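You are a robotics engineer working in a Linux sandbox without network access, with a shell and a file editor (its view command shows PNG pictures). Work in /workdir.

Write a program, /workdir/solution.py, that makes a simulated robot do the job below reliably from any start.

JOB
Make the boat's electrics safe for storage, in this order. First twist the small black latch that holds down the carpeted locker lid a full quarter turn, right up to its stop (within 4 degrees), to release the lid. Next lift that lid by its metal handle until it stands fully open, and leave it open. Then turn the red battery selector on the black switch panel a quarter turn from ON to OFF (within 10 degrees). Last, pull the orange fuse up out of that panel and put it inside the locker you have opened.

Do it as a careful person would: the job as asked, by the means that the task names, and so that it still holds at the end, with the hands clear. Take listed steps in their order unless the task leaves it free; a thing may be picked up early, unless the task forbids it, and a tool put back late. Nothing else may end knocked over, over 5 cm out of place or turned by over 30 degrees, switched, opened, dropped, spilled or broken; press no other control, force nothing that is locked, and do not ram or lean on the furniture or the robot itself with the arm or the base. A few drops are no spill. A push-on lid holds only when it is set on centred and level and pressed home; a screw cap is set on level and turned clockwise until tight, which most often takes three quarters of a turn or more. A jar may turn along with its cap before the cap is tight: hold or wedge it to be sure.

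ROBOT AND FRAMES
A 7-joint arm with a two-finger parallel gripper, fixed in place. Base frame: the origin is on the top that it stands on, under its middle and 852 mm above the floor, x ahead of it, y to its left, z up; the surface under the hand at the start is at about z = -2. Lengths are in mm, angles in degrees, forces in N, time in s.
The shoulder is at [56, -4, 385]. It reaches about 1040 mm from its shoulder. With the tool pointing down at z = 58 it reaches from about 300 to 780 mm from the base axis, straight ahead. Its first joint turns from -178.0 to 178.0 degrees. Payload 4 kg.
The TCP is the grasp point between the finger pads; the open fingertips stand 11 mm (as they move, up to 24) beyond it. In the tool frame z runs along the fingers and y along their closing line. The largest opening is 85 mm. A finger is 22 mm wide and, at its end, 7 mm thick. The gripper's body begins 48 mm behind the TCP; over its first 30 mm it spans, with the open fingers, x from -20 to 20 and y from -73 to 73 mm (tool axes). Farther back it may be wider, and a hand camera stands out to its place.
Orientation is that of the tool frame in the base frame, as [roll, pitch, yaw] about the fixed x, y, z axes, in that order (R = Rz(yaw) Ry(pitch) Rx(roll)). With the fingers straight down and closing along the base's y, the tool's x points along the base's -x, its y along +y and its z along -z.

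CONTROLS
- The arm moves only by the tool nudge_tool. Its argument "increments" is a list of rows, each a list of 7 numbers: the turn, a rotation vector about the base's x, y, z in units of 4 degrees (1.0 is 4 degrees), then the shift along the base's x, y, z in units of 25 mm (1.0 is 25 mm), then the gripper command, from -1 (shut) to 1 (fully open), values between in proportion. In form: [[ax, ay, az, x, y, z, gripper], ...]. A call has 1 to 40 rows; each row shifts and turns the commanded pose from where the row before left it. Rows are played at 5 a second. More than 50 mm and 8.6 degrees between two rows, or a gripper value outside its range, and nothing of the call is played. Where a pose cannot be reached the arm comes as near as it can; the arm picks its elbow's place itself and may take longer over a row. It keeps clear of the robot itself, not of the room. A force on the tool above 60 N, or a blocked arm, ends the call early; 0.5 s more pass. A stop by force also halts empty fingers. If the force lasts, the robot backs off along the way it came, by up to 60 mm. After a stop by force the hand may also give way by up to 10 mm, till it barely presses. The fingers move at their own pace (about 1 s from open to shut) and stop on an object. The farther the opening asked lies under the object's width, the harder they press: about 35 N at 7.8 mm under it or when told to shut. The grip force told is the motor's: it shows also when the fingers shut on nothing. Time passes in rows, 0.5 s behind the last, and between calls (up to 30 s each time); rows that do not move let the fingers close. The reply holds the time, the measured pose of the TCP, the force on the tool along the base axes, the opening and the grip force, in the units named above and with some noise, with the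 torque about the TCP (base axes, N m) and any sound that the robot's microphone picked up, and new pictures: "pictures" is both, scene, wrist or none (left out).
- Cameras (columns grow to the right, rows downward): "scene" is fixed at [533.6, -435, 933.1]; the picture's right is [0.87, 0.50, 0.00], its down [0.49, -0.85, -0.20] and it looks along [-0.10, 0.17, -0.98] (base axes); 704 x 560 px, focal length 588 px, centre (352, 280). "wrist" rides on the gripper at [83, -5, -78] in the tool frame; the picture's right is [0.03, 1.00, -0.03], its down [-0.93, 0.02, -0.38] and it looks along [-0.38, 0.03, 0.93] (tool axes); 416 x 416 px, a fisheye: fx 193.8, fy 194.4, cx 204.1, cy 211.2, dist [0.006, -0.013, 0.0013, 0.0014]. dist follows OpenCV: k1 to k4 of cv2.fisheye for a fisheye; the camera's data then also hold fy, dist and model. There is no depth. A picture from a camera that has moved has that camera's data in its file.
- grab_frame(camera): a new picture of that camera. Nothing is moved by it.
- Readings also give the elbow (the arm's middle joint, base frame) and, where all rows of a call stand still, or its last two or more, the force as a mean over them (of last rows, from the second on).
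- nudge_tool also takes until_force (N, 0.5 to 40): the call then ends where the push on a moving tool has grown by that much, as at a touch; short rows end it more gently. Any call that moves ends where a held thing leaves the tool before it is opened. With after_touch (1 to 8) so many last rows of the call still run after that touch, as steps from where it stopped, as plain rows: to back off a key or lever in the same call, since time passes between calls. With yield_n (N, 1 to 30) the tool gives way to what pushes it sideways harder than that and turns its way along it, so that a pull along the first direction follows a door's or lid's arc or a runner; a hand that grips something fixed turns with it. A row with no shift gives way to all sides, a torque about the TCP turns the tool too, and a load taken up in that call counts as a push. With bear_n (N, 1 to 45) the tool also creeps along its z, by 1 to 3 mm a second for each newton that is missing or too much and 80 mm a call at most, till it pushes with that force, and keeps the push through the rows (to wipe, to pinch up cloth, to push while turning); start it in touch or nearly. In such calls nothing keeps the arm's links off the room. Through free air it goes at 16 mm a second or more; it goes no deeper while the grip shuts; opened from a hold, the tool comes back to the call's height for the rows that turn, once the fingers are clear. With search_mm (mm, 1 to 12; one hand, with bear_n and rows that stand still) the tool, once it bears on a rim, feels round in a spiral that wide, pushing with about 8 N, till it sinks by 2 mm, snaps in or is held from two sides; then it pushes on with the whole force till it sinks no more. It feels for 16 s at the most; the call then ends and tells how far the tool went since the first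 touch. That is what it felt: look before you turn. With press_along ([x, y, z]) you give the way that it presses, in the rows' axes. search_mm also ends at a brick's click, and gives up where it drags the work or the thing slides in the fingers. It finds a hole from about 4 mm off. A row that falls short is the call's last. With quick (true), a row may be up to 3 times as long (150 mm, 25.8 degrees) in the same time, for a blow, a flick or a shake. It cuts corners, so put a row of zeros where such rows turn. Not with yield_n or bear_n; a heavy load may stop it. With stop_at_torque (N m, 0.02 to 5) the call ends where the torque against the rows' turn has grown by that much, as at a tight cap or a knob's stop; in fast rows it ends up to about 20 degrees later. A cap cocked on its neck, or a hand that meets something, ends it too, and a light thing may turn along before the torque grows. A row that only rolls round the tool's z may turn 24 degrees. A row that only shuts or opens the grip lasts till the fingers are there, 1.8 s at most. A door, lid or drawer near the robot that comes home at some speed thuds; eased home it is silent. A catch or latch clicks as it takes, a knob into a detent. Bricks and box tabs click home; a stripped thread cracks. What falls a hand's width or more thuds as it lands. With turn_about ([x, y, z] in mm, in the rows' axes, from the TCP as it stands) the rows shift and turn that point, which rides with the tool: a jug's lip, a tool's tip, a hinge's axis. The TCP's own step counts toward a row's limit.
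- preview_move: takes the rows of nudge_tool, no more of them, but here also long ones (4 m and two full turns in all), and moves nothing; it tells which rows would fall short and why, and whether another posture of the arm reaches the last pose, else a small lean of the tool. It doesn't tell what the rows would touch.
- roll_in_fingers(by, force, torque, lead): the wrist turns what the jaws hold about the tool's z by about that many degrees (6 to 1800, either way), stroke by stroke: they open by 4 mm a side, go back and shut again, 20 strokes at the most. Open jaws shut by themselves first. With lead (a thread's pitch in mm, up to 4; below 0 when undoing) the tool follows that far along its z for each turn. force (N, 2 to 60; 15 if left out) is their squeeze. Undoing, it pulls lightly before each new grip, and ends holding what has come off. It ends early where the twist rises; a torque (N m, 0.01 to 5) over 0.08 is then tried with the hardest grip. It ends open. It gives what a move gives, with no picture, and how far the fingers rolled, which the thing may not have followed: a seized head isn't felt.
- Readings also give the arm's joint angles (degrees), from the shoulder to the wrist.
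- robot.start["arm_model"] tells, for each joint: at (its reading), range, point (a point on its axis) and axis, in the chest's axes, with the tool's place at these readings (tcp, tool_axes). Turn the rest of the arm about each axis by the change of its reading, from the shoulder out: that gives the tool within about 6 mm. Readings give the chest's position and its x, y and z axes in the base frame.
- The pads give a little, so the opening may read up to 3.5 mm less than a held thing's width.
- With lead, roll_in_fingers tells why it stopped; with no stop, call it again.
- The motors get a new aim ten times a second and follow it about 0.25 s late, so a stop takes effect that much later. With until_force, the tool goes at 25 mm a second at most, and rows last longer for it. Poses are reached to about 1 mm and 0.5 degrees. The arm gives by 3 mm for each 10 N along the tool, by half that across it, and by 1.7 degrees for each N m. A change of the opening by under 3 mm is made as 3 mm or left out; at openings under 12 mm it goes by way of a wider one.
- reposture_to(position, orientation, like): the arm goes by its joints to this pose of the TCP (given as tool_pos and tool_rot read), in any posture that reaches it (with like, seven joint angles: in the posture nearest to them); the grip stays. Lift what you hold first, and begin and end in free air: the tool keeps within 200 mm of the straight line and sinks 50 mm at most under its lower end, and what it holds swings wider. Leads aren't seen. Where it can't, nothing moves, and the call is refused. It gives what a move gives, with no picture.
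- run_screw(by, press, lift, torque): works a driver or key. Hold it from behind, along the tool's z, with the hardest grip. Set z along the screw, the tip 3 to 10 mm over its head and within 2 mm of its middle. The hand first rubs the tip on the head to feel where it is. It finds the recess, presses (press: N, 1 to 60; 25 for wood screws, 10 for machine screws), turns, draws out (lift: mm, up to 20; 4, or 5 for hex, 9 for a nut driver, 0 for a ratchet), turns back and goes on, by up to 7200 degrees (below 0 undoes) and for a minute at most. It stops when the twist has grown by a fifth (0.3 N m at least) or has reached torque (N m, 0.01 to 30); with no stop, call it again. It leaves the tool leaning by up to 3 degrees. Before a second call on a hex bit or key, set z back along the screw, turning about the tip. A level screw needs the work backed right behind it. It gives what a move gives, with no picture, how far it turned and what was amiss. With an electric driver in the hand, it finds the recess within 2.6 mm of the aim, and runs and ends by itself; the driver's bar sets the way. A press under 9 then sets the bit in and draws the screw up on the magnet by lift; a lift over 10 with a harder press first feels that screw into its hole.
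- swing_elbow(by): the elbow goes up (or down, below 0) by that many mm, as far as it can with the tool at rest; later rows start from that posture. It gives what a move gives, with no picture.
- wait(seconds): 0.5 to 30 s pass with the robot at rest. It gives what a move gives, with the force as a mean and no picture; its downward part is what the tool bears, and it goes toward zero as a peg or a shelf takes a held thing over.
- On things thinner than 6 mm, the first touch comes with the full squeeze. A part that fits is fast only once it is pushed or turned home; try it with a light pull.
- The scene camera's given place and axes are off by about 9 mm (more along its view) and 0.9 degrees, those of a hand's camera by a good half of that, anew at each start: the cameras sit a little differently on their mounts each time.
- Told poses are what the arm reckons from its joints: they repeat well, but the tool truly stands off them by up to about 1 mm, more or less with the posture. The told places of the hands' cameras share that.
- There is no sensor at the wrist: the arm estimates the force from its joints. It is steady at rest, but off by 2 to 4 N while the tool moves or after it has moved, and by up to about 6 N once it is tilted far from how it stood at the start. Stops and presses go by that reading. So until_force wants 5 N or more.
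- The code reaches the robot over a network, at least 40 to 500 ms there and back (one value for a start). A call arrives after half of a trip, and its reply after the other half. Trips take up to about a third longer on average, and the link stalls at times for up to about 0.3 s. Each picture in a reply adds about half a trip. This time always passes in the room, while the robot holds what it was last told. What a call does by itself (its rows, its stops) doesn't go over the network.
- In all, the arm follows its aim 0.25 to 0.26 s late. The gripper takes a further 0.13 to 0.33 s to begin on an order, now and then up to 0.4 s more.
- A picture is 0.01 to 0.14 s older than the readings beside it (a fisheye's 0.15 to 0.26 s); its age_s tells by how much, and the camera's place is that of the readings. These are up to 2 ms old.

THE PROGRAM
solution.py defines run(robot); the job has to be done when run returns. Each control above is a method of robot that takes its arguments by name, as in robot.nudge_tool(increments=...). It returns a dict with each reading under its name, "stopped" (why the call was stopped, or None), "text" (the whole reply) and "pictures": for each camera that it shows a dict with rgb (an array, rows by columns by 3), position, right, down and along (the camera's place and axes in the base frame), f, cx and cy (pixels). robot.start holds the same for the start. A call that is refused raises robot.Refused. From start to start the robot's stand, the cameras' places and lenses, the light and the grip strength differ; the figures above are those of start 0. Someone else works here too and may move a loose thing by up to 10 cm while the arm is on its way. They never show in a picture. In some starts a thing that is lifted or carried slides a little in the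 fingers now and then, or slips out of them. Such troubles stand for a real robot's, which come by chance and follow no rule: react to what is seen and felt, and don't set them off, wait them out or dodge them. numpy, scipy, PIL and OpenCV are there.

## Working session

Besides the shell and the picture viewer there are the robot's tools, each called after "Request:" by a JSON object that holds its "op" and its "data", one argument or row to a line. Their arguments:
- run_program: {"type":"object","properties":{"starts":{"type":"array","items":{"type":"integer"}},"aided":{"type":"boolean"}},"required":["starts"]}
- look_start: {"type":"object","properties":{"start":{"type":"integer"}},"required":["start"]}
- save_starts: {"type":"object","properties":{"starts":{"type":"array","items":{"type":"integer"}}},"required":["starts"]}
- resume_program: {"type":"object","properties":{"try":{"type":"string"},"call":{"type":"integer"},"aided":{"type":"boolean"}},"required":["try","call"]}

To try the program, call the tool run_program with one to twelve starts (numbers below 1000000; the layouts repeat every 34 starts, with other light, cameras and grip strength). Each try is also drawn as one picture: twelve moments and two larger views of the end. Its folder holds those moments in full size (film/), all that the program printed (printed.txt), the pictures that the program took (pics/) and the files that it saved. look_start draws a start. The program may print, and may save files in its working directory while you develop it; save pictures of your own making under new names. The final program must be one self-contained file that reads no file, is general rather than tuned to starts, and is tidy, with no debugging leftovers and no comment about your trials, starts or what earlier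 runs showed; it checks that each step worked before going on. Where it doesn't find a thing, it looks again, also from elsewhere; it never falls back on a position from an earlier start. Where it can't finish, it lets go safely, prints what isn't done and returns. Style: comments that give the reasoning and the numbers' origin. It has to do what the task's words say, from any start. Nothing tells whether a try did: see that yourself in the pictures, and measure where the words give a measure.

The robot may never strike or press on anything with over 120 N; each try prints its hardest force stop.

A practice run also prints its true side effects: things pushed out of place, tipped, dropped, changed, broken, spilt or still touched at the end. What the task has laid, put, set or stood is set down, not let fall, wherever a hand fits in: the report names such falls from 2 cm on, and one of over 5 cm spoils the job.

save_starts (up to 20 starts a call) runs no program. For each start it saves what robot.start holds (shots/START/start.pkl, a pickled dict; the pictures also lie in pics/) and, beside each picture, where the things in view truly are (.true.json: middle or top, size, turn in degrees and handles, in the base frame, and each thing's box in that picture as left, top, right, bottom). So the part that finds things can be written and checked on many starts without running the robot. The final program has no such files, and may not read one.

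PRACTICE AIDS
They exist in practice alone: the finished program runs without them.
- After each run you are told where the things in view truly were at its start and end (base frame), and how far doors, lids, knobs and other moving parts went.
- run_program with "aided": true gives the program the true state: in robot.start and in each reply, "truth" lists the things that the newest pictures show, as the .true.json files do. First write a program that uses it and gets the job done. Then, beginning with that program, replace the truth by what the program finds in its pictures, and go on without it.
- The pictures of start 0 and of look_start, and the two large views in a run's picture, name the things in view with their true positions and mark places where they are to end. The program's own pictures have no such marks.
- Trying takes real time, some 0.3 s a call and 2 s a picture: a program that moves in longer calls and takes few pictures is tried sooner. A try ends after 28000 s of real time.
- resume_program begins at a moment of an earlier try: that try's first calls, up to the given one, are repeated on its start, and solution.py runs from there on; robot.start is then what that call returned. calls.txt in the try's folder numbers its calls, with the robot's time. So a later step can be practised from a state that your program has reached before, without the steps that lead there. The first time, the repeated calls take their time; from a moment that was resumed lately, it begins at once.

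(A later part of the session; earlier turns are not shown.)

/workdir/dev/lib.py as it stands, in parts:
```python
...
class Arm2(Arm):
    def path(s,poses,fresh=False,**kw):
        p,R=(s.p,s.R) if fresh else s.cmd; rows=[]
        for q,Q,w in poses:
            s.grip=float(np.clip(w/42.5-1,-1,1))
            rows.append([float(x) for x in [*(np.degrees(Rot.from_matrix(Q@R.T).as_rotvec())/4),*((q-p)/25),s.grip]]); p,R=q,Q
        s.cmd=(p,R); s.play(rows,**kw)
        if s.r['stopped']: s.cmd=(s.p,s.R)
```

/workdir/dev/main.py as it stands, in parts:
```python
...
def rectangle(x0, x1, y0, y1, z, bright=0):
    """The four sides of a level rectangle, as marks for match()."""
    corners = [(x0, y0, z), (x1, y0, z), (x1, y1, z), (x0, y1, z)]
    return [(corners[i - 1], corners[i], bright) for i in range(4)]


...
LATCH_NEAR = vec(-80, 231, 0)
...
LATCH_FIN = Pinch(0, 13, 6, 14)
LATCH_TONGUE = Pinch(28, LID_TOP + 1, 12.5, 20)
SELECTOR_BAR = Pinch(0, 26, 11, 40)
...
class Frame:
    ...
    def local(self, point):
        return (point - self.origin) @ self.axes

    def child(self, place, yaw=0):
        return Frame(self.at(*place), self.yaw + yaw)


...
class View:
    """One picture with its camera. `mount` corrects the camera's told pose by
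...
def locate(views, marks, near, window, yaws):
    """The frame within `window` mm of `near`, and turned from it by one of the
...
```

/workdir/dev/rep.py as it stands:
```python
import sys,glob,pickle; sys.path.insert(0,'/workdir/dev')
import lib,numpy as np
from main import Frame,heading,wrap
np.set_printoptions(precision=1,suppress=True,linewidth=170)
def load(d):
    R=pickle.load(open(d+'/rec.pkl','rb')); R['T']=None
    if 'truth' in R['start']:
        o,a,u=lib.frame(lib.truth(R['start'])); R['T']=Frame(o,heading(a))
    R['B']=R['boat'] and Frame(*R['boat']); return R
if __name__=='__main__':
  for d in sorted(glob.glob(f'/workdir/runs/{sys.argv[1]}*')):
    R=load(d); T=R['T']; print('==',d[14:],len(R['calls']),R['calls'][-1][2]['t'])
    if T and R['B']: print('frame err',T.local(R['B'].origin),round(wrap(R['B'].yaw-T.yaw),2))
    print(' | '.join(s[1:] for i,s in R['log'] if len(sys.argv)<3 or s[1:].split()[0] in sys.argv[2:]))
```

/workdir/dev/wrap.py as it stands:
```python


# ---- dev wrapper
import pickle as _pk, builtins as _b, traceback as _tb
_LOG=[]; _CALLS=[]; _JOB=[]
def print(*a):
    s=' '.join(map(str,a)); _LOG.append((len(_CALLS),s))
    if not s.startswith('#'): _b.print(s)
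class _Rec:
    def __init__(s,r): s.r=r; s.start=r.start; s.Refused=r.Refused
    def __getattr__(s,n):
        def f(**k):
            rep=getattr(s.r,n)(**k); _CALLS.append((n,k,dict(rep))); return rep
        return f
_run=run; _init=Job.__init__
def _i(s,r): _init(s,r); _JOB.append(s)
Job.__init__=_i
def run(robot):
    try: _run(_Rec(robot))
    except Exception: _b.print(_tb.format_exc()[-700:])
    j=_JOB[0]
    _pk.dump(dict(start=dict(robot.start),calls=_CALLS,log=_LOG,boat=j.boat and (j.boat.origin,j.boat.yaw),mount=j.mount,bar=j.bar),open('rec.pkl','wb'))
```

Request:
{"op": "run_program", "data": {
  "starts": [13,11,4,7],
  "aided": true
}}

```text
start 13: the program ran to its end; ended at 79 s after 49 calls; force stops 0; side effects: locker lid was not taken as far as it goes; picture: runs/021_start13/film.png
truly, at the start (base frame, mm): locker latch middle [452.0, -288.0, 7.0], turned to 0.0 degrees (shut 0.0, open 90.0); deck locker lid middle [588.0, -309.0, -11.0], turned to -0.0 degrees (shut 0.0, open 100.0); battery switch middle [505.0, -110.0, 18.0], turned to 90.0 degrees (shut 0.0, open 90.0); orange fuse middle [408.0, 14.0, 22.0], turned 136.0 degrees
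truly, at the end (base frame, mm): locker latch middle [452.0, -276.0, 7.0], turned to 90.0 degrees (shut 0.0, open 90.0); deck locker lid middle [588.0, -309.0, -11.0], turned to -0.0 degrees (shut 0.0, open 100.0); battery switch middle [505.0, -110.0, 18.0], turned to 90.0 degrees (shut 0.0, open 90.0); orange fuse middle [408.0, 14.0, 22.0], turned 136.0 degrees; locker lamp switch middle [472.0, -41.0, 25.0], turned to -0.0 degrees (shut 0.0, open 36.0); stern lamp switch middle [439.0, -10.0, 25.0], turned to -0.0 degrees (shut 0.0, open 36.0); rivet setter lever middle [187.0, 112.0, 163.0], turned to -0.0 degrees (shut 0.0, open 45.0)
truly, parts that move: locker latch turns from 0 (shut) to 90 (open) degrees: 0 at the start, 0 to 90 on the way, 90 at the end; deck locker lid turns from 0 (shut) to 100 (open) degrees: -0 at the start, -0 to -0 on the way, -0 at the end; battery switch turns from 0 (shut) to 90 (open) degrees: 90 at the start, 90 to 90 on the way, 90 at the end; locker lamp switch turns from 0 (shut) to 36 (open) degrees: -0 at the start, -0 to -0 on the way, -0 at the end; stern lamp switch turns from 0 (shut) to 36 (open) degrees: -0 at the start, -0 to -0 on the way, -0 at the end; rivet setter lever turns from 0 (shut) to 45 (open) degrees: -0 at the start, -0 to -0 on the way, -0 at the end

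start 11: the program ran to its end; ended at 76 s after 49 calls; force stops 0; side effects: locker lid was not taken as far as it goes; picture: runs/021_start11/film.png
truly, at the start (base frame, mm): locker latch middle [562.0, 161.0, 12.0], turned to 0.0 degrees (shut 0.0, open 90.0); deck locker lid middle [671.0, 244.0, -6.0], turned to -0.0 degrees (shut 0.0, open 100.0); battery switch middle [471.0, 324.0, 23.0], turned to 90.0 degrees (shut 0.0, open 90.0); orange fuse middle [314.0, 339.0, 27.0], turned -178.0 degrees; locker lamp switch middle [398.0, 347.0, 30.0], turned to -0.0 degrees (shut 0.0, open 36.0); stern lamp switch middle [353.0, 346.0, 30.0], turned to -0.0 degrees (shut 0.0, open 36.0); rivet setter lever middle [90.0, 249.0, 168.0], turned to -0.0 degrees (shut 0.0, open 45.0)
truly, at the end (base frame, mm): locker latch middle [553.0, 170.0, 12.0], turned to 90.0 degrees (shut 0.0, open 90.0); deck locker lid middle [671.0, 244.0, -6.0], turned to -0.0 degrees (shut 0.0, open 100.0); battery switch middle [471.0, 324.0, 23.0], turned to 90.0 degrees (shut 0.0, open 90.0); orange fuse middle [314.0, 339.0, 27.0], turned -178.0 degrees; locker lamp switch middle [398.0, 347.0, 30.0], turned to -0.0 degrees (shut 0.0, open 36.0); stern lamp switch middle [353.0, 346.0, 30.0], turned to -0.0 degrees (shut 0.0, open 36.0); rivet setter lever middle [90.0, 249.0, 168.0], turned to -0.0 degrees (shut 0.0, open 45.0); mandrel tray middle [86.0, 313.0, 25.0], turned -178.0 degrees
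truly, parts that move: locker latch turns from 0 (shut) to 90 (open) degrees: 0 at the start, 0 to 90 on the way, 90 at the end; deck locker lid turns from 0 (shut) to 100 (open) degrees: -0 at the start, -0 to -0 on the way, -0 at the end; battery switch turns from 0 (shut) to 90 (open) degrees: 90 at the start, 90 to 90 on the way, 90 at the end; locker lamp switch turns from 0 (shut) to 36 (open) degrees: -0 at the start, -0 to -0 on the way, -0 at the end; stern lamp switch turns from 0 (shut) to 36 (open) degrees: -0 at the start, -0 to -0 on the way, -0 at the end; rivet setter lever turns from 0 (shut) to 45 (open) degrees: -0 at the start, -0 to -0 on the way, -0 at the end

start 4: the program ran to its end; ended at 83 s after 49 calls; force stops 0; side effects: locker lid was not taken as far as it goes; picture: runs/021_start4/film.png
truly, at the start (base frame, mm): locker latch middle [311.0, 447.0, 15.0], turned to 0.0 degrees (shut 0.0, open 90.0); deck locker lid middle [342.0, 581.0, -2.0], turned to -0.0 degrees (shut 0.0, open 100.0); battery switch middle [137.0, 514.0, 26.0], turned to 90.0 degrees (shut 0.0, open 90.0); orange fuse middle [6.0, 426.0, 30.0], turned -139.0 degrees; locker lamp switch middle [66.0, 485.0, 34.0], turned to -0.0 degrees (shut 0.0, open 36.0); stern lamp switch middle [32.0, 455.0, 34.0], turned to -0.0 degrees (shut 0.0, open 36.0); rivet setter lever middle [-108.0, 213.0, 171.0], turned to -0.0 degrees (shut 0.0, open 45.0); mandrel tray middle [-152.0, 259.0, 28.0], turned -139.0 degrees
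truly, at the end (base frame, mm): locker latch middle [298.0, 448.0, 15.0], turned to 90.0 degrees (shut 0.0, open 90.0); deck locker lid middle [342.0, 581.0, -2.0], turned to -0.0 degrees (shut 0.0, open 100.0); battery switch middle [137.0, 514.0, 26.0], turned to 90.0 degrees (shut 0.0, open 90.0); locker lamp switch middle [66.0, 485.0, 34.0], turned to -0.0 degrees (shut 0.0, open 36.0); stern lamp switch middle [32.0, 455.0, 34.0], turned to -0.0 degrees (shut 0.0, open 36.0); rivet setter lever middle [-108.0, 213.0, 171.0], turned to -0.0 degrees (shut 0.0, open 45.0); mandrel tray middle [-152.0, 259.0, 28.0], turned -139.0 degrees
truly, parts that move: locker latch turns from 0 (shut) to 90 (open) degrees: 0 at the start, 0 to 90 on the way, 90 at the end; deck locker lid turns from 0 (shut) to 100 (open) degrees: -0 at the start, -0 to -0 on the way, -0 at the end; battery switch turns from 0 (shut) to 90 (open) degrees: 90 at the start, 90 to 90 on the way, 90 at the end; locker lamp switch turns from 0 (shut) to 36 (open) degrees: -0 at the start, -0 to -0 on the way, -0 at the end; stern lamp switch turns from 0 (shut) to 36 (open) degrees: -0 at the start, -0 to -0 on the way, -0 at the end; rivet setter lever turns from 0 (shut) to 45 (open) degrees: -0 at the start, -0 to -0 on the way, -0 at the end

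start 7: the program ran to its end; ended at 76 s after 49 calls; force stops 0; side effects: locker lid was not taken as far as it goes; picture: runs/021_start7/film.png
truly, at the start (base frame, mm): locker latch middle [306.0, 460.0, 9.0], turned to 0.0 degrees (shut 0.0, open 90.0); deck locker lid middle [337.0, 594.0, -8.0], turned to -0.0 degrees (shut 0.0, open 100.0); battery switch middle [132.0, 528.0, 20.0], turned to 90.0 degrees (shut 0.0, open 90.0); orange fuse middle [1.0, 440.0, 24.0], turned -139.0 degrees
truly, at the end (base frame, mm): locker latch middle [293.0, 461.0, 9.0], turned to 90.0 degrees (shut 0.0, open 90.0); deck locker lid middle [337.0, 594.0, -8.0], turned to -0.0 degrees (shut 0.0, open 100.0); battery switch middle [132.0, 528.0, 20.0], turned to 90.0 degrees (shut 0.0, open 90.0); orange fuse middle [1.0, 440.0, 24.0], turned -139.0 degrees; locker lamp switch middle [61.0, 500.0, 28.0], turned to -0.0 degrees (shut 0.0, open 36.0); stern lamp switch middle [27.0, 470.0, 28.0], turned to -0.0 degrees (shut 0.0, open 36.0); rivet setter lever middle [-115.0, 228.0, 165.0], turned to -0.0 degrees (shut 0.0, open 45.0)
truly, parts that move: locker latch turns from 0 (shut) to 90 (open) degrees: 0 at the start, 0 to 90 on the way, 90 at the end; deck locker lid turns from 0 (shut) to 100 (open) degrees: -0 at the start, -0 to -0 on the way, -0 at the end; battery switch turns from 0 (shut) to 90 (open) degrees: 90 at the start, 90 to 90 on the way, 90 at the end; locker lamp switch turns from 0 (shut) to 36 (open) degrees: -0 at the start, -0 to -0 on the way, -0 at the end; stern lamp switch turns from 0 (shut) to 36 (open) degrees: -0 at the start, -0 to -0 on the way, -0 at the end; rivet setter lever turns from 0 (shut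) to 45 (open) degrees: -0 at the start, -0 to -0 on the way, -0 at the end
```

```bash
cd /workdir; python dev/rep.py 021
```

```text
== 021_start11 49 75.9
frame err [ 1.2  1.9 -0.8] 0.2
cal [ 0.1  0.1 -0.3  7.7 -0.5 -1.9] 462 462 | lid 0.3 0.75 [ 38.  179.2  32. ] | latch 0.59 [-80.  230.8   0. ] 0.8 | tw 22 21.7 14.0 -0.19 3 21 | tw 43 42.6 14.0 -0.18 3 21 | tw 64 63.7 14.0 -0.24 3 21 | tw 82 81.9 14.0 -0.23 5 21 | tw 85 84.7 14.0 -0.23 4 21 | tw 88 87.5 14.0 -0.2 5 21 | tw 91 90.1 14.0 -0.66 6 21 | tw 94 89.9 15.1 -0.85 8 21 | latch 0.69 [-80.7 230.5   0. ] 90.0
== 021_start13 49 79.4
frame err [ 0.2  1.1 -0.4] 0.15
cal [ 0.5 -0.6  0.1 -2.3  5.7  3.2] 415 415 | lid 0.3 0.75 [ 39.8 179.3  32. ] | latch 0.58 [-79.7 230.    0. ] 1.5 | tw 22 20.6 13.9 -1.06 5 48 | tw 44 41.8 13.9 -1.13 4 49 | tw 64 62.8 13.9 -1.12 6 49 | tw 84 82.1 13.9 -1.17 4 49 | tw 87 84.6 13.9 -1.18 6 48 | tw 90 86.9 14.3 -1.19 5 48 | tw 93 89.6 14.3 -1.17 4 49 | tw 96 89.8 15.3 -1.37 8 49 | latch 0.69 [-80.  230.5   0. ] 88.5
== 021_start4 49 82.3
frame err [ 1.3  2.2 -0.2] 0.33
cal [-0.1 -0.3 -0.6  3.5 -1.4 -1.9] 441 441 | lid 0.36 0.73 [ 38.3 179.2  32. ] | latch 0.56 [-78.7 230.8   0. ] 1.5 | tw 22 22.1 14.0 -0.28 3 35 | tw 44 42.9 14.0 -0.2 4 34 | tw 64 64.0 14.0 -0.1 5 35 | tw 82 82.3 14.0 -0.23 7 35 | tw 85 85.3 14.0 -0.39 6 35 | tw 88 88.1 14.0 -0.26 5 34 | tw 91 90.2 14.0 -0.69 7 35 | tw 94 90.3 14.8 -1.12 8 35 | latch 0.67 [-77.7 232.2   0. ] 90.0
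== 021_start7 49 75.8
frame err [-0.1  0.6 -0.1] 0.16
cal [ 0.5 -0.  -0.1 -3.3  2.2  8.3] 427 427 | lid 0.38 0.76 [ 39. 180.  32.] | latch 0.6 [-80.2 231.5   0. ] -0.8 | tw 20 19.1 14.0 -0.9 5 76 | tw 41 40.0 14.0 -0.83 5 76 | tw 62 61.1 14.0 -0.92 2 76 | tw 83 82.2 14.0 -0.34 3 77 | tw 86 84.9 14.0 -0.8 3 77 | tw 89 88.3 14.0 -0.79 3 77 | tw 92 90.2 14.0 -1.41 4 77 | tw 95 89.9 14.3 -2.66 5 77 | latch 0.68 [-80.  231.7   0. ] 88.5
```

```bash
cd /workdir; sed -i 's/LID_TOP + 1, 12.5, 20/LID_TOP + 1, 14, 20/' dev/main.py; cat > dev/t26.py <<'E'
import sys,os; sys.path.insert(0,'/workdir/dev')
from rep import *
from main import *
from multiprocessing import Pool
np.set_printoptions(precision=2,suppress=True,linewidth=190)
opts=[(6.3,3),(6.6,3),(7,3),(6,3),(6.3,2.5),(6.6,2.5)]
def one(d):
    R=load(d); B=R['B']; ks=[i for i,s in R['log'] if s.startswith('#latch')]
    if len(ks)<2: return None
    pics=[(i,c[2]) for i,c in enumerate(R['calls']) if c[2].get('pictures') and 'wrist' in c[2]['pictures']]
    out=[]
    for k,a in ((ks[0],0),(ks[-1],90)):
        V=[View(r,'wrist',R['mount']) for r in [r for i,r in pics if i<k][-2:]]
        for w,f in opts:
            la,s=locate(V,rectangle(-w,w,-39.5,9,8)+rectangle(-f,f,-15,10.5,26),B.child(LATCH_NEAR),5,a+np.arange(-6,7,3))
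            out.append([*B.local(la.origin)[:2],la.yaw-B.yaw,s])
    return np.reshape(out,(2,len(opts),4))
if __name__=='__main__':
    A=np.array([r for r in Pool(4).map(one,[d for a in ('012','013','014','020','021') for d in sorted(glob.glob(f'/workdir/runs/{a}*'))]) if r is not None])
    for j,o in enumerate(opts):
        for k in (0,1): print(o,A[:,k,j].mean(0),A[:,k,j].std(0),A[:,k,j,2].min().round(1),A[:,k,j,2].max().round(1))
E
python dev/t26.py; cat dev/main.py dev/wrap.py > solution.py
```

```text
(6.3, 3) [-80.01 230.88   0.46   0.58] [0.81 1.12 1.21 0.09] -4.5 2.2
(6.3, 3) [-79.48 231.62  89.11   0.66] [1.25 1.24 1.28 0.07] 83.3 90.8
(6.6, 3) [-79.83 230.75   0.4    0.56] [1.14 1.35 1.22 0.08] -4.5 2.2
(6.6, 3) [-79.5  231.96  89.16   0.65] [1.25 1.33 1.3  0.07] 83.3 90.0
(7, 3) [-80.21 230.95   0.09   0.53] [1.14 1.25 1.11 0.08] -4.5 2.2
(7, 3) [-79.46 232.23  89.11   0.64] [1.21 1.16 1.04 0.07] 84.8 90.0
(6, 3) [-79.77 230.86   0.38   0.59] [1.22 1.12 1.24 0.09] -4.5 2.2
(6, 3) [-79.81 231.39  89.39   0.68] [0.98 0.67 1.2  0.08] 84.0 90.8
(6.3, 2.5) [-79.53 230.79   0.4    0.59] [0.64 1.15 1.18 0.09] -5.2 1.5
(6.3, 2.5) [-79.59 231.5   89.34   0.67] [1.27 1.22 1.15 0.07] 84.0 90.0
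(6.6, 2.5) [-79.4  230.67   0.61   0.58] [1.31 0.97 0.93 0.09] 0.0 4.5
(6.6, 2.5) [-79.67 231.37  89.39   0.65] [1.26 1.33 1.21 0.07] 84.0 90.8
```

Request:
{"op": "run_program", "data": {
  "starts": [47,81,41,75,21,22,23,24,25,26,27,28]
}}

```text
start 47: the program ran to its end; ended at 226 s after 122 calls; force stops 0; side effects: none; picture: runs/022_start47/film.png
truly, at the start (base frame, mm): locker latch middle [452.0, -288.0, 7.0], turned to 0.0 degrees (shut 0.0, open 90.0); deck locker lid middle [588.0, -309.0, -11.0], turned to -0.0 degrees (shut 0.0, open 100.0); battery switch middle [505.0, -110.0, 18.0], turned to 90.0 degrees (shut 0.0, open 90.0); orange fuse middle [408.0, 14.0, 22.0], turned 136.0 degrees
truly, at the end (base frame, mm): locker latch middle [452.0, -276.0, 7.0], turned to 90.0 degrees (shut 0.0, open 90.0); deck locker lid middle [676.0, -396.0, 106.0], turned to 100.0 degrees (shut 0.0, open 100.0); battery switch middle [505.0, -110.0, 18.0], turned to -0.0 degrees (shut 0.0, open 90.0); orange fuse middle [557.0, -344.0, -160.0], turned -134.0 degrees; lidded deck locker top [589.0, -311.0, -172.0], turned 136.0 degrees; locker lamp switch middle [472.0, -41.0, 25.0], turned to -0.0 degrees (shut 0.0, open 36.0); stern lamp switch middle [439.0, -10.0, 25.0], turned to -0.0 degrees (shut 0.0, open 36.0)
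truly, parts that move: locker latch turns from 0 (shut) to 90 (open) degrees: 0 at the start, 0 to 90 on the way, 90 at the end; deck locker lid turns from 0 (shut) to 100 (open) degrees: -0 at the start, -0 to 100 on the way, 100 at the end; battery switch turns from 0 (shut) to 90 (open) degrees: 90 at the start, -0 to 90 on the way, -0 at the end; locker lamp switch turns from 0 (shut) to 36 (open) degrees: -0 at the start, -0 to -0 on the way, -0 at the end; stern lamp switch turns from 0 (shut) to 36 (open) degrees: -0 at the start, -0 to -0 on the way, -0 at the end; rivet setter lever turns from 0 (shut) to 45 (open) degrees: -0 at the start, -0 to -0 on the way, -0 at the end; port upper drawer slides from 0 (shut) to 200 (open) mm: 0 at the start, 0 to 0 on the way, 0 at the end
Done: latch released, lid open, battery off, fuse in the locker.

start 81: the program ran to its end; ended at 198 s after 122 calls; force stops 0; side effects: none; picture: runs/022_start81/film.png
truly, at the start (base frame, mm): locker latch middle [452.0, -288.0, 7.0], turned to 0.0 degrees (shut 0.0, open 90.0); deck locker lid middle [588.0, -309.0, -11.0], turned to -0.0 degrees (shut 0.0, open 100.0); battery switch middle [505.0, -110.0, 18.0], turned to 90.0 degrees (shut 0.0, open 90.0); orange fuse middle [408.0, 14.0, 22.0], turned 136.0 degrees; stern lamp switch middle [439.0, -10.0, 25.0], turned to -0.0 degrees (shut 0.0, open 36.0); locker lamp switch middle [472.0, -41.0, 25.0], turned to -0.0 degrees (shut 0.0, open 36.0); rivet setter lever middle [187.0, 112.0, 163.0], turned to -0.0 degrees (shut 0.0, open 45.0); mandrel tray middle [236.0, 163.0, 20.0], turned 140.0 degrees
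truly, at the end (base frame, mm): locker latch middle [452.0, -276.0, 7.0], turned to 90.0 degrees (shut 0.0, open 90.0); deck locker lid middle [676.0, -396.0, 106.0], turned to 100.0 degrees (shut 0.0, open 100.0); battery switch middle [505.0, -110.0, 18.0], turned to -0.0 degrees (shut 0.0, open 90.0); orange fuse middle [556.0, -344.0, -160.0], turned -134.0 degrees; lidded deck locker top [589.0, -311.0, -172.0], turned 136.0 degrees; locker lamp switch middle [472.0, -41.0, 25.0], turned to -0.0 degrees (shut 0.0, open 36.0); stern lamp switch middle [439.0, -10.0, 25.0], turned to -0.0 degrees (shut 0.0, open 36.0)
truly, parts that move: locker latch turns from 0 (shut) to 90 (open) degrees: 0 at the start, 0 to 90 on the way, 90 at the end; deck locker lid turns from 0 (shut) to 100 (open) degrees: -0 at the start, -0 to 100 on the way, 100 at the end; battery switch turns from 0 (shut) to 90 (open) degrees: 90 at the start, 0 to 90 on the way, -0 at the end; stern lamp switch turns from 0 (shut) to 36 (open) degrees: -0 at the start, -0 to -0 on the way, -0 at the end; locker lamp switch turns from 0 (shut) to 36 (open) degrees: -0 at the start, -0 to -0 on the way, -0 at the end; rivet setter lever turns from 0 (shut) to 45 (open) degrees: -0 at the start, -0 to -0 on the way, -0 at the end; port upper drawer slides from 0 (shut) to 200 (open) mm: 0 at the start, 0 to 0 on the way, 0 at the end
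Done: latch released, lid open, battery off, fuse in the locker.

start 41: the program ran to its end; ended at 195 s after 122 calls; force stops 0; side effects: none; picture: runs/022_start41/film.png
truly, at the start (base frame, mm): locker latch middle [306.0, 460.0, 9.0], turned to 0.0 degrees (shut 0.0, open 90.0); deck locker lid middle [337.0, 594.0, -8.0], turned to -0.0 degrees (shut 0.0, open 100.0); battery switch middle [132.0, 528.0, 20.0], turned to 90.0 degrees (shut 0.0, open 90.0); orange fuse middle [1.0, 440.0, 24.0], turned -139.0 degrees; locker lamp switch middle [61.0, 500.0, 28.0], turned to -0.0 degrees (shut 0.0, open 36.0); stern lamp switch middle [27.0, 470.0, 28.0], turned to -0.0 degrees (shut 0.0, open 36.0); rivet setter lever middle [-115.0, 228.0, 165.0], turned to -0.0 degrees (shut 0.0, open 45.0)
truly, at the end (base frame, mm): locker latch middle [293.0, 461.0, 9.0], turned to 90.0 degrees (shut 0.0, open 90.0); deck locker lid middle [430.0, 676.0, 108.0], turned to 100.0 degrees (shut 0.0, open 100.0); battery switch middle [132.0, 528.0, 20.0], turned to -0.0 degrees (shut 0.0, open 90.0); orange fuse middle [369.0, 559.0, -158.0], turned -50.0 degrees; lidded deck locker top [338.0, 595.0, -170.0], turned -139.0 degrees; locker lamp switch middle [61.0, 500.0, 28.0], turned to -0.0 degrees (shut 0.0, open 36.0); stern lamp switch middle [27.0, 470.0, 28.0], turned to -0.0 degrees (shut 0.0, open 36.0)
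truly, parts that move: locker latch turns from 0 (shut) to 90 (open) degrees: 0 at the start, 0 to 90 on the way, 90 at the end; deck locker lid turns from 0 (shut) to 100 (open) degrees: -0 at the start, -0 to 100 on the way, 100 at the end; battery switch turns from 0 (shut) to 90 (open) degrees: 90 at the start, -0 to 90 on the way, -0 at the end; locker lamp switch turns from 0 (shut) to 36 (open) degrees: -0 at the start, -0 to -0 on the way, -0 at the end; stern lamp switch turns from 0 (shut) to 36 (open) degrees: -0 at the start, -0 to -0 on the way, -0 at the end; rivet setter lever turns from 0 (shut) to 45 (open) degrees: -0 at the start, -0 to -0 on the way, -0 at the end
Done: latch released, lid open, battery off, fuse in the locker.

start 75: the program ran to its end; ended at 227 s after 122 calls; force stops 0; side effects: none; picture: runs/022_start75/film.png
truly, at the start (base frame, mm): locker latch middle [306.0, 460.0, 9.0], turned to 0.0 degrees (shut 0.0, open 90.0); deck locker lid middle [337.0, 594.0, -8.0], turned to -0.0 degrees (shut 0.0, open 100.0); battery switch middle [132.0, 528.0, 20.0], turned to 90.0 degrees (shut 0.0, open 90.0); orange fuse middle [1.0, 440.0, 24.0], turned -139.0 degrees; locker lamp switch middle [61.0, 500.0, 28.0], turned to -0.0 degrees (shut 0.0, open 36.0); stern lamp switch middle [27.0, 470.0, 28.0], turned to -0.0 degrees (shut 0.0, open 36.0); rivet setter lever middle [-115.0, 228.0, 165.0], turned to -0.0 degrees (shut 0.0, open 45.0)
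truly, at the end (base frame, mm): locker latch middle [293.0, 461.0, 9.0], turned to 90.0 degrees (shut 0.0, open 90.0); deck locker lid middle [430.0, 676.0, 108.0], turned to 100.0 degrees (shut 0.0, open 100.0); battery switch middle [132.0, 528.0, 20.0], turned to -0.0 degrees (shut 0.0, open 90.0); orange fuse middle [367.0, 561.0, -158.0], turned -49.0 degrees; lidded deck locker top [338.0, 595.0, -170.0], turned -139.0 degrees; locker lamp switch middle [61.0, 500.0, 28.0], turned to -0.0 degrees (shut 0.0, open 36.0); stern lamp switch middle [27.0, 470.0, 28.0], turned to -0.0 degrees (shut 0.0, open 36.0)
truly, parts that move: locker latch turns from 0 (shut) to 90 (open) degrees: 0 at the start, 0 to 90 on the way, 90 at the end; deck locker lid turns from 0 (shut) to 100 (open) degrees: -0 at the start, -0 to 100 on the way, 100 at the end; battery switch turns from 0 (shut) to 90 (open) degrees: 90 at the start, -0 to 90 on the way, -0 at the end; locker lamp switch turns from 0 (shut) to 36 (open) degrees: -0 at the start, -0 to -0 on the way, -0 at the end; stern lamp switch turns from 0 (shut) to 36 (open) degrees: -0 at the start, -0 to -0 on the way, -0 at the end; rivet setter lever turns from 0 (shut) to 45 (open) degrees: -0 at the start, -0 to -0 on the way, -0 at the end
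Done: latch released, lid open, battery off, fuse in the locker.

start 21: the program ran to its end; ended at 216 s after 122 calls; force stops 0; side effects: none; picture: runs/022_start21/film.png
truly, at the start (base frame, mm): locker latch middle [440.0, -294.0, 7.0], turned to 0.0 degrees (shut 0.0, open 90.0); deck locker lid middle [574.0, -322.0, -11.0], turned to -0.0 degrees (shut 0.0, open 100.0); battery switch middle [503.0, -118.0, 18.0], turned to 90.0 degrees (shut 0.0, open 90.0); orange fuse middle [412.0, 10.0, 22.0], turned 133.0 degrees; locker lamp switch middle [473.0, -48.0, 25.0], turned to -0.0 degrees (shut 0.0, open 36.0); stern lamp switch middle [442.0, -15.0, 25.0], turned to -0.0 degrees (shut 0.0, open 36.0)
truly, at the end (base frame, mm): locker latch middle [440.0, -281.0, 7.0], turned to 90.0 degrees (shut 0.0, open 90.0); deck locker lid middle [658.0, -413.0, 106.0], turned to 100.0 degrees (shut 0.0, open 100.0); battery switch middle [503.0, -118.0, 18.0], turned to -0.0 degrees (shut 0.0, open 90.0); orange fuse middle [541.0, -353.0, -160.0], turned -154.0 degrees; lidded deck locker top [575.0, -323.0, -172.0], turned 133.0 degrees; locker lamp switch middle [473.0, -48.0, 25.0], turned to -0.0 degrees (shut 0.0, open 36.0); stern lamp switch middle [442.0, -15.0, 25.0], turned to -0.0 degrees (shut 0.0, open 36.0)
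truly, parts that move: locker latch turns from 0 (shut) to 90 (open) degrees: 0 at the start, 0 to 90 on the way, 90 at the end; deck locker lid turns from 0 (shut) to 100 (open) degrees: -0 at the start, -0 to 100 on the way, 100 at the end; battery switch turns from 0 (shut) to 90 (open) degrees: 90 at the start, -0 to 90 on the way, -0 at the end; locker lamp switch turns from 0 (shut) to 36 (open) degrees: -0 at the start, -0 to -0 on the way, -0 at the end; stern lamp switch turns from 0 (shut) to 36 (open) degrees: -0 at the start, -0 to -0 on the way, -0 at the end; rivet setter lever turns from 0 (shut) to 45 (open) degrees: -0 at the start, -0 to -0 on the way, -0 at the end
Done: latch released, lid open, battery off, fuse in the locker.

start 22: the program ran to its end; ended at 202 s after 123 calls; force stops 0; side effects: none; picture: runs/022_start22/film.png
truly, at the start (base frame, mm): locker latch middle [532.0, 187.0, 8.0], turned to 0.0 degrees (shut 0.0, open 90.0); deck locker lid middle [638.0, 275.0, -10.0], turned to -0.0 degrees (shut 0.0, open 100.0); battery switch middle [434.0, 345.0, 19.0], turned to 90.0 degrees (shut 0.0, open 90.0); orange fuse middle [277.0, 354.0, 23.0], turned -176.0 degrees; rivet setter lever middle [57.0, 255.0, 164.0], turned to -0.0 degrees (shut 0.0, open 45.0); stern lamp switch middle [316.0, 362.0, 26.0], turned to -0.0 degrees (shut 0.0, open 36.0); locker lamp switch middle [361.0, 366.0, 26.0], turned to -0.0 degrees (shut 0.0, open 36.0); mandrel tray middle [48.0, 330.0, 21.0], turned -163.0 degrees
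truly, at the end (base frame, mm): locker latch middle [523.0, 195.0, 8.0], turned to 90.0 degrees (shut 0.0, open 90.0); deck locker lid middle [761.0, 283.0, 107.0], turned to 100.0 degrees (shut 0.0, open 100.0); battery switch middle [434.0, 345.0, 19.0], turned to -0.0 degrees (shut 0.0, open 90.0); orange fuse middle [642.0, 228.0, -159.0], turned -86.0 degrees; lidded deck locker top [640.0, 274.0, -171.0], turned -176.0 degrees; locker lamp switch middle [361.0, 366.0, 26.0], turned to -0.0 degrees (shut 0.0, open 36.0); stern lamp switch middle [316.0, 362.0, 26.0], turned to -0.0 degrees (shut 0.0, open 36.0)
truly, parts that move: locker latch turns from 0 (shut) to 90 (open) degrees: 0 at the start, 0 to 90 on the way, 90 at the end; deck locker lid turns from 0 (shut) to 100 (open) degrees: -0 at the start, -0 to 100 on the way, 100 at the end; battery switch turns from 0 (shut) to 90 (open) degrees: 90 at the start, 0 to 90 on the way, -0 at the end; rivet setter lever turns from 0 (shut) to 45 (open) degrees: -0 at the start, -0 to -0 on the way, -0 at the end; stern lamp switch turns from 0 (shut) to 36 (open) degrees: -0 at the start, -0 to -0 on the way, -0 at the end; locker lamp switch turns from 0 (shut) to 36 (open) degrees: -0 at the start, -0 to -0 on the way, -0 at the end; port upper drawer slides from 0 (shut) to 200 (open) mm: 0 at the start, 0 to 0 on the way, 0 at the end
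Done: latch released, lid open, battery off, fuse in the locker.

start 23: the program ran to its end; ended at 195 s after 121 calls; force stops 0; side effects: none; picture: runs/022_start23/film.png
truly, at the start (base frame, mm): locker latch middle [553.0, 179.0, 9.0], turned to 0.0 degrees (shut 0.0, open 90.0); deck locker lid middle [660.0, 265.0, -9.0], turned to -0.0 degrees (shut 0.0, open 100.0); battery switch middle [458.0, 339.0, 20.0], turned to 90.0 degrees (shut 0.0, open 90.0); orange fuse middle [301.0, 351.0, 24.0], turned -177.0 degrees; locker lamp switch middle [384.0, 361.0, 27.0], turned to -0.0 degrees (shut 0.0, open 36.0); stern lamp switch middle [340.0, 358.0, 27.0], turned to -0.0 degrees (shut 0.0, open 36.0); rivet setter lever middle [79.0, 255.0, 165.0], turned to -0.0 degrees (shut 0.0, open 45.0)
truly, at the end (base frame, mm): locker latch middle [544.0, 188.0, 9.0], turned to 90.0 degrees (shut 0.0, open 90.0); deck locker lid middle [784.0, 272.0, 108.0], turned to 100.0 degrees (shut 0.0, open 100.0); battery switch middle [458.0, 339.0, 20.0], turned to 0.1 degrees (shut 0.0, open 90.0); orange fuse middle [663.0, 220.0, -158.0], turned -87.0 degrees; lidded deck locker top [662.0, 265.0, -170.0], turned -177.0 degrees; locker lamp switch middle [384.0, 361.0, 27.0], turned to -0.0 degrees (shut 0.0, open 36.0); stern lamp switch middle [340.0, 358.0, 27.0], turned to -0.0 degrees (shut 0.0, open 36.0)
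truly, parts that move: locker latch turns from 0 (shut) to 90 (open) degrees: 0 at the start, 0 to 90 on the way, 90 at the end; deck locker lid turns from 0 (shut) to 100 (open) degrees: -0 at the start, -0 to 100 on the way, 100 at the end; battery switch turns from 0 (shut) to 90 (open) degrees: 90 at the start, 0 to 90 on the way, 0.1 at the end; locker lamp switch turns from 0 (shut) to 36 (open) degrees: -0 at the start, -0 to -0 on the way, -0 at the end; stern lamp switch turns from 0 (shut) to 36 (open) degrees: -0 at the start, -0 to -0 on the way, -0 at the end; rivet setter lever turns from 0 (shut) to 45 (open) degrees: -0 at the start, -0 to -0 on the way, -0 at the end
Done: latch released, lid open, battery off, fuse in the locker.

start 24: the program ran to its end; ended at 252 s after 122 calls; force stops 0; side effects: none; picture: runs/022_start24/film.png
truly, at the start (base frame, mm): locker latch middle [433.0, -314.0, 11.0], turned to 0.0 degrees (shut 0.0, open 90.0); deck locker lid middle [568.0, -341.0, -6.0], turned to -0.0 degrees (shut 0.0, open 100.0); battery switch middle [495.0, -138.0, 22.0], turned to 90.0 degrees (shut 0.0, open 90.0); orange fuse middle [403.0, -10.0, 26.0], turned 133.0 degrees
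truly, at the end (base frame, mm): locker latch middle [434.0, -301.0, 11.0], turned to 90.0 degrees (shut 0.0, open 90.0); deck locker lid middle [652.0, -431.0, 110.0], turned to 100.0 degrees (shut 0.0, open 100.0); battery switch middle [495.0, -138.0, 22.0], turned to -0.0 degrees (shut 0.0, open 90.0); orange fuse middle [536.0, -371.0, -156.0], turned -137.0 degrees; lidded deck locker top [569.0, -342.0, -168.0], turned 133.0 degrees; locker lamp switch middle [465.0, -68.0, 30.0], turned to -0.0 degrees (shut 0.0, open 36.0); stern lamp switch middle [434.0, -35.0, 30.0], turned to -0.0 degrees (shut 0.0, open 36.0)
truly, parts that move: locker latch turns from 0 (shut) to 90 (open) degrees: 0 at the start, 0 to 90 on the way, 90 at the end; deck locker lid turns from 0 (shut) to 100 (open) degrees: -0 at the start, -0 to 100 on the way, 100 at the end; battery switch turns from 0 (shut) to 90 (open) degrees: 90 at the start, -0 to 90 on the way, -0 at the end; locker lamp switch turns from 0 (shut) to 36 (open) degrees: -0 at the start, -0 to -0 on the way, -0 at the end; stern lamp switch turns from 0 (shut) to 36 (open) degrees: -0 at the start, -0 to -0 on the way, -0 at the end; rivet setter lever turns from 0 (shut) to 45 (open) degrees: -0 at the start, -0 to -0 on the way, -0 at the end
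Done: latch released, lid open, battery off, fuse in the locker.

start 25: the program ran to its end; ended at 218 s after 122 calls; force stops 0; side effects: none; picture: runs/022_start25/film.png
truly, at the start (base frame, mm): locker latch middle [508.0, -252.0, 14.0], turned to 0.0 degrees (shut 0.0, open 90.0); deck locker lid middle [646.0, -258.0, -4.0], turned to -0.0 degrees (shut 0.0, open 100.0); battery switch middle [543.0, -69.0, 25.0], turned to 90.0 degrees (shut 0.0, open 90.0); orange fuse middle [433.0, 44.0, 29.0], turned 142.0 degrees; rivet setter lever middle [203.0, 119.0, 170.0], turned to -0.0 degrees (shut 0.0, open 45.0); stern lamp switch middle [467.0, 24.0, 32.0], turned to -0.0 degrees (shut 0.0, open 36.0); locker lamp switch middle [502.0, -4.0, 32.0], turned to -0.0 degrees (shut 0.0, open 36.0); mandrel tray middle [252.0, 182.0, 27.0], turned 126.0 degrees
truly, at the end (base frame, mm): locker latch middle [507.0, -240.0, 14.0], turned to 90.0 degrees (shut 0.0, open 90.0); deck locker lid middle [742.0, -335.0, 113.0], turned to 100.0 degrees (shut 0.0, open 100.0); battery switch middle [543.0, -69.0, 25.0], turned to -0.0 degrees (shut 0.0, open 90.0); orange fuse middle [617.0, -294.0, -153.0], turned -129.0 degrees; lidded deck locker top [647.0, -260.0, -165.0], turned 142.0 degrees; locker lamp switch middle [502.0, -4.0, 32.0], turned to -0.0 degrees (shut 0.0, open 36.0); stern lamp switch middle [467.0, 24.0, 32.0], turned to -0.0 degrees (shut 0.0, open 36.0)
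truly, parts that move: locker latch turns from 0 (shut) to 90 (open) degrees: 0 at the start, 0 to 90 on the way, 90 at the end; deck locker lid turns from 0 (shut) to 100 (open) degrees: -0 at the start, -0 to 100 on the way, 100 at the end; battery switch turns from 0 (shut) to 90 (open) degrees: 90 at the start, -0 to 90 on the way, -0 at the end; rivet setter lever turns from 0 (shut) to 45 (open) degrees: -0 at the start, -0 to -0 on the way, -0 at the end; stern lamp switch turns from 0 (shut) to 36 (open) degrees: -0 at the start, -0 to -0 on the way, -0 at the end; locker lamp switch turns from 0 (shut) to 36 (open) degrees: -0 at the start, -0 to -0 on the way, -0 at the end
Done: latch released, lid open, battery off, fuse in the locker.

start 26: the program ran to its end; ended at 282 s after 147 calls; force stops 0; side effects: fuse holder/cap was dropped, not set down; orange fuse was let fall 5 cm into its place; picture: runs/022_start26/film.png
truly, at the start (base frame, mm): locker latch middle [355.0, 468.0, 14.0], turned to 0.0 degrees (shut 0.0, open 90.0); deck locker lid middle [390.0, 601.0, -3.0], turned to -0.0 degrees (shut 0.0, open 100.0); battery switch middle [183.0, 540.0, 26.0], turned to 90.0 degrees (shut 0.0, open 90.0); orange fuse middle [50.0, 456.0, 30.0], turned -140.0 degrees; locker lamp switch middle [112.0, 513.0, 33.0], turned to -0.0 degrees (shut 0.0, open 36.0); stern lamp switch middle [77.0, 485.0, 33.0], turned to -0.0 degrees (shut 0.0, open 36.0); rivet setter lever middle [-71.0, 246.0, 171.0], turned to -0.0 degrees (shut 0.0, open 45.0)
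truly, at the end (base frame, mm): locker latch middle [343.0, 469.0, 14.0], turned to 90.0 degrees (shut 0.0, open 90.0); deck locker lid middle [485.0, 680.0, 113.0], turned to 100.0 degrees (shut 0.0, open 100.0); battery switch middle [183.0, 540.0, 26.0], turned to -0.0 degrees (shut 0.0, open 90.0); orange fuse middle [419.0, 568.0, -157.0], turned -142.0 degrees; lidded deck locker top [392.0, 602.0, -165.0], turned -140.0 degrees; locker lamp switch middle [112.0, 513.0, 33.0], turned to -0.0 degrees (shut 0.0, open 36.0); stern lamp switch middle [77.0, 485.0, 33.0], turned to -0.0 degrees (shut 0.0, open 36.0)
truly, parts that move: locker latch turns from 0 (shut) to 90 (open) degrees: 0 at the start, 0 to 90 on the way, 90 at the end; deck locker lid turns from 0 (shut) to 100 (open) degrees: -0 at the start, -0 to 100 on the way, 100 at the end; battery switch turns from 0 (shut) to 90 (open) degrees: 90 at the start, -0 to 90 on the way, -0 at the end; locker lamp switch turns from 0 (shut) to 36 (open) degrees: -0 at the start, -0 to -0 on the way, -0 at the end; stern lamp switch turns from 0 (shut) to 36 (open) degrees: -0 at the start, -0 to -0 on the way, -0 at the end; rivet setter lever turns from 0 (shut) to 45 (open) degrees: -0 at the start, -0 to -0 on the way, -0 at the end; port upper drawer slides from 0 (shut) to 200 (open) mm: 39 at the start, 39 to 39 on the way, 39 at the end
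Done: latch released, lid open, battery off, fuse in the locker.

start 27: the program ran to its end; ended at 197 s after 121 calls; force stops 0; side effects: none; picture: runs/022_start27/film.png
truly, at the start (base frame, mm): locker latch middle [294.0, 504.0, 8.0], turned to 0.0 degrees (shut 0.0, open 90.0); deck locker lid middle [313.0, 640.0, -10.0], turned to -0.0 degrees (shut 0.0, open 100.0); battery switch middle [115.0, 554.0, 19.0], turned to 90.0 degrees (shut 0.0, open 90.0); orange fuse middle [-7.0, 455.0, 23.0], turned -133.0 degrees
truly, at the end (base frame, mm): locker latch middle [282.0, 504.0, 8.0], turned to 90.0 degrees (shut 0.0, open 90.0); deck locker lid middle [397.0, 730.0, 107.0], turned to 100.0 degrees (shut 0.0, open 100.0); battery switch middle [115.0, 554.0, 19.0], turned to 0.1 degrees (shut 0.0, open 90.0); orange fuse middle [348.0, 609.0, -159.0], turned -29.0 degrees; lidded deck locker top [314.0, 641.0, -171.0], turned -133.0 degrees; locker lamp switch middle [47.0, 519.0, 26.0], turned to -0.0 degrees (shut 0.0, open 36.0); stern lamp switch middle [16.0, 487.0, 26.0], turned to -0.0 degrees (shut 0.0, open 36.0)
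truly, parts that move: locker latch turns from 0 (shut) to 90 (open) degrees: 0 at the start, 0 to 90 on the way, 90 at the end; deck locker lid turns from 0 (shut) to 100 (open) degrees: -0 at the start, -0 to 100 on the way, 100 at the end; battery switch turns from 0 (shut) to 90 (open) degrees: 90 at the start, -0 to 90 on the way, 0.1 at the end; locker lamp switch turns from 0 (shut) to 36 (open) degrees: -0 at the start, -0 to -0 on the way, -0 at the end; stern lamp switch turns from 0 (shut) to 36 (open) degrees: -0 at the start, -0 to -0 on the way, -0 at the end; rivet setter lever turns from 0 (shut) to 45 (open) degrees: -0 at the start, -0 to -0 on the way, -0 at the end
Done: latch released, lid open, battery off, fuse in the locker.

start 28: the program ran to its end; ended at 254 s after 180 calls; force stops 0; side effects: none; picture: runs/022_start28/film.png
truly, at the start (base frame, mm): locker latch middle [545.0, 197.0, 14.0], turned to 0.0 degrees (shut 0.0, open 90.0); deck locker lid middle [646.0, 290.0, -4.0], turned to -0.0 degrees (shut 0.0, open 100.0); battery switch middle [439.0, 351.0, 25.0], turned to 90.0 degrees (shut 0.0, open 90.0); orange fuse middle [282.0, 353.0, 29.0], turned -173.0 degrees; stern lamp switch middle [320.0, 363.0, 32.0], turned to -0.0 degrees (shut 0.0, open 36.0); rivet setter lever middle [66.0, 242.0, 170.0], turned to -0.0 degrees (shut 0.0, open 45.0); locker lamp switch middle [365.0, 368.0, 32.0], turned to -0.0 degrees (shut 0.0, open 36.0); mandrel tray middle [57.0, 306.0, 26.0], turned -173.0 degrees
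truly, at the end (base frame, mm): locker latch middle [535.0, 205.0, 14.0], turned to 90.0 degrees (shut 0.0, open 90.0); deck locker lid middle [769.0, 305.0, 112.0], turned to 100.0 degrees (shut 0.0, open 100.0); battery switch middle [439.0, 351.0, 25.0], turned to -0.0 degrees (shut 0.0, open 90.0); lidded deck locker top [648.0, 290.0, -166.0], turned -173.0 degrees; port hinge leaf middle [201.0, -282.0, -13.0], turned to -0.0 degrees (shut 0.0, open 170.0)
truly, parts that move: locker latch turns from 0 (shut) to 90 (open) degrees: 0 at the start, 0 to 90 on the way, 90 at the end; deck locker lid turns from 0 (shut) to 100 (open) degrees: -0 at the start, -0 to 100 on the way, 100 at the end; battery switch turns from 0 (shut) to 90 (open) degrees: 90 at the start, -0 to 90 on the way, -0 at the end; stern lamp switch turns from 0 (shut) to 36 (open) degrees: -0 at the start, -0 to -0 on the way, -0 at the end; rivet setter lever turns from 0 (shut) to 45 (open) degrees: -0 at the start, -0 to -0 on the way, -0 at the end; locker lamp switch turns from 0 (shut) to 36 (open) degrees: -0 at the start, -0 to -0 on the way, -0 at the end; port hinge leaf turns from 0 (shut) to 170 (open) degrees: -0 at the start, -0 to -0 on the way, -0 at the end
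Stopped: the fuse is nowhere to be seen. Not done: put the fuse in the locker.
```

```bash
cd /workdir; cat > dev/sum.py <<'E'
import sys,os; sys.path.insert(0,'/workdir/dev')
from rep import *
for d in sorted(glob.glob(f'/workdir/runs/{sys.argv[1]}*')):
    R=load(d); L=R['log']; g=lambda t:[s.split()[1:] for i,s in L if s.startswith('#'+t+' ')]
    h=[i for i,s in L if s.startswith('#hook')]; hk=h[0] if h else 1e9
    tw=[[s.split()[1:] for i,s in L if s.startswith('#tw') and (i<hk)==k] for k in (True,False)]
    F=[round(float(np.linalg.norm(R['calls'][j][2]['contact_force']))) for j in range(h[0]-3,h[0])] if h else None
    print(d[14:],len(R['calls']),'cal',['/'.join(c[-2:]) for c in g('cal')],'lid',*[c[:2] for c in g('lid')][0],'latch',*[c[0]+':'+c[-1] for c in g('latch')],'sel',*[c[0]+':'+c[-1] for c in g('sel')],
      'grip',tw[0] and tw[0][0][-1],'T',[t and (len(t),round(float(np.median([float(c[3]) for c in t[:5]])),2)) for t in tw],'F',F,'seat',*[c[1] for c in g('seat')],'lock',*[c[0] for c in g('locker')],'fuse',len(g('fuse')),'put',*[c[-1] for c in g('put')])
E
python dev/sum.py 022
```

```text
022_start21 122 cal ['445/445'] lid 0.37 0.76 latch 0.6:1.5 0.68:90.0 sel 0.62:0.0 0.56:90.8 grip 66 T [(8, 0.04), (8, 0.15)] F [3, 2, 2] seat 100.8 100.7 lock 0.63 fuse 2 put -104.]
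022_start22 123 cal ['446/446'] lid 0.22 0.68 latch 0.56:0.8 0.63:89.2 sel 0.62:-0.8 0.58:90.7 grip 26 T [(8, -0.13), (8, -0.02)] F [0, 1, 1] seat 100.5 100.5 lock 0.33 fuse 2 put -104.]
022_start23 121 cal ['387/387'] lid 0.36 0.7 latch 0.59:0.0 0.68:88.5 sel 0.6:0.0 0.62:90.7 grip 82 T [(8, -0.12), (7, 0.07)] F [2, 3, 2] seat 100.7 100.7 lock 0.62 fuse 2 put -104.]
022_start24 122 cal ['372/372'] lid 0.29 0.73 latch 0.57:1.5 0.67:89.3 sel 0.62:0.0 0.51:90.0 grip 62 T [(8, -1.12), (8, -0.08)] F [2, 2, 3] seat 100.5 100.5 lock 0.46 fuse 2 put -105.]
022_start25 122 cal ['452/452'] lid 0.35 0.74 latch 0.58:0.0 0.69:90.0 sel 0.64:-0.8 0.56:90.7 grip 90 T [(8, -0.15), (8, -0.03)] F [4, 3, 2] seat 100.6 100.6 lock 0.54 fuse 2 put -103.]
022_start26 147 cal ['386/386'] lid 0.33 0.68 latch 0.57:0.0 0.67:88.5 sel 0.63:-0.8 0.63:90.0 grip 51 T [(8, -0.25), (7, -0.01)] F [2, 3, 1] seat 100.8 100.8 lock 0.5 fuse 4 put 64.] -111.]
022_start27 121 cal ['438/438'] lid 0.33 0.75 latch 0.62:0.8 0.66:90.0 sel 0.65:-0.8 0.66:90.8 grip 45 T [(7, -0.9), (8, 0.06)] F [3, 3, 3] seat 101.1 101.1 lock 0.65 fuse 2 put -105.]
022_start28 180 cal ['354/354'] lid 0.21 0.69 latch 0.59:0.8 0.67:90.0 sel 0.63:0.0 0.6:91.5 grip 52 T [(8, -0.52), (8, 0.11)] F [3, 6, 3] seat 101.0 101.1 lock 0.36 fuse 12 put 65.]
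022_start41 122 cal ['438/438'] lid 0.31 0.72 latch 0.59:0.0 0.64:90.0 sel 0.61:-0.8 0.63:90.0 grip 69 T [(8, 0.01), (8, 0.02)] F [4, 4, 3] seat 100.9 100.8 lock 0.64 fuse 2 put -105.]
022_start47 122 cal ['368/368'] lid 0.34 0.66 latch 0.62:0.8 0.67:90.0 sel 0.62:0.0 0.62:90.8 grip 90 T [(8, -1.01), (8, 0.1)] F [2, 6, 1] seat 100.5 100.5 lock 0.49 fuse 2 put -103.]
022_start75 122 cal ['378/378'] lid 0.25 0.7 latch 0.56:1.5 0.65:89.2 sel 0.63:0.0 0.53:89.2 grip 96 T [(8, -0.47), (8, 0.04)] F [1, 2, 2] seat 100.5 100.6 lock 0.36 fuse 2 put -105.]
022_start81 122 cal ['443/443'] lid 0.25 0.77 latch 0.59:1.5 0.67:90.0 sel 0.64:0.8 0.66:89.2 grip 90 T [(8, -0.4), (8, -0.04)] F [2, 3, 2] seat 100.9 100.8 lock 0.55 fuse 2 put -106.]
```

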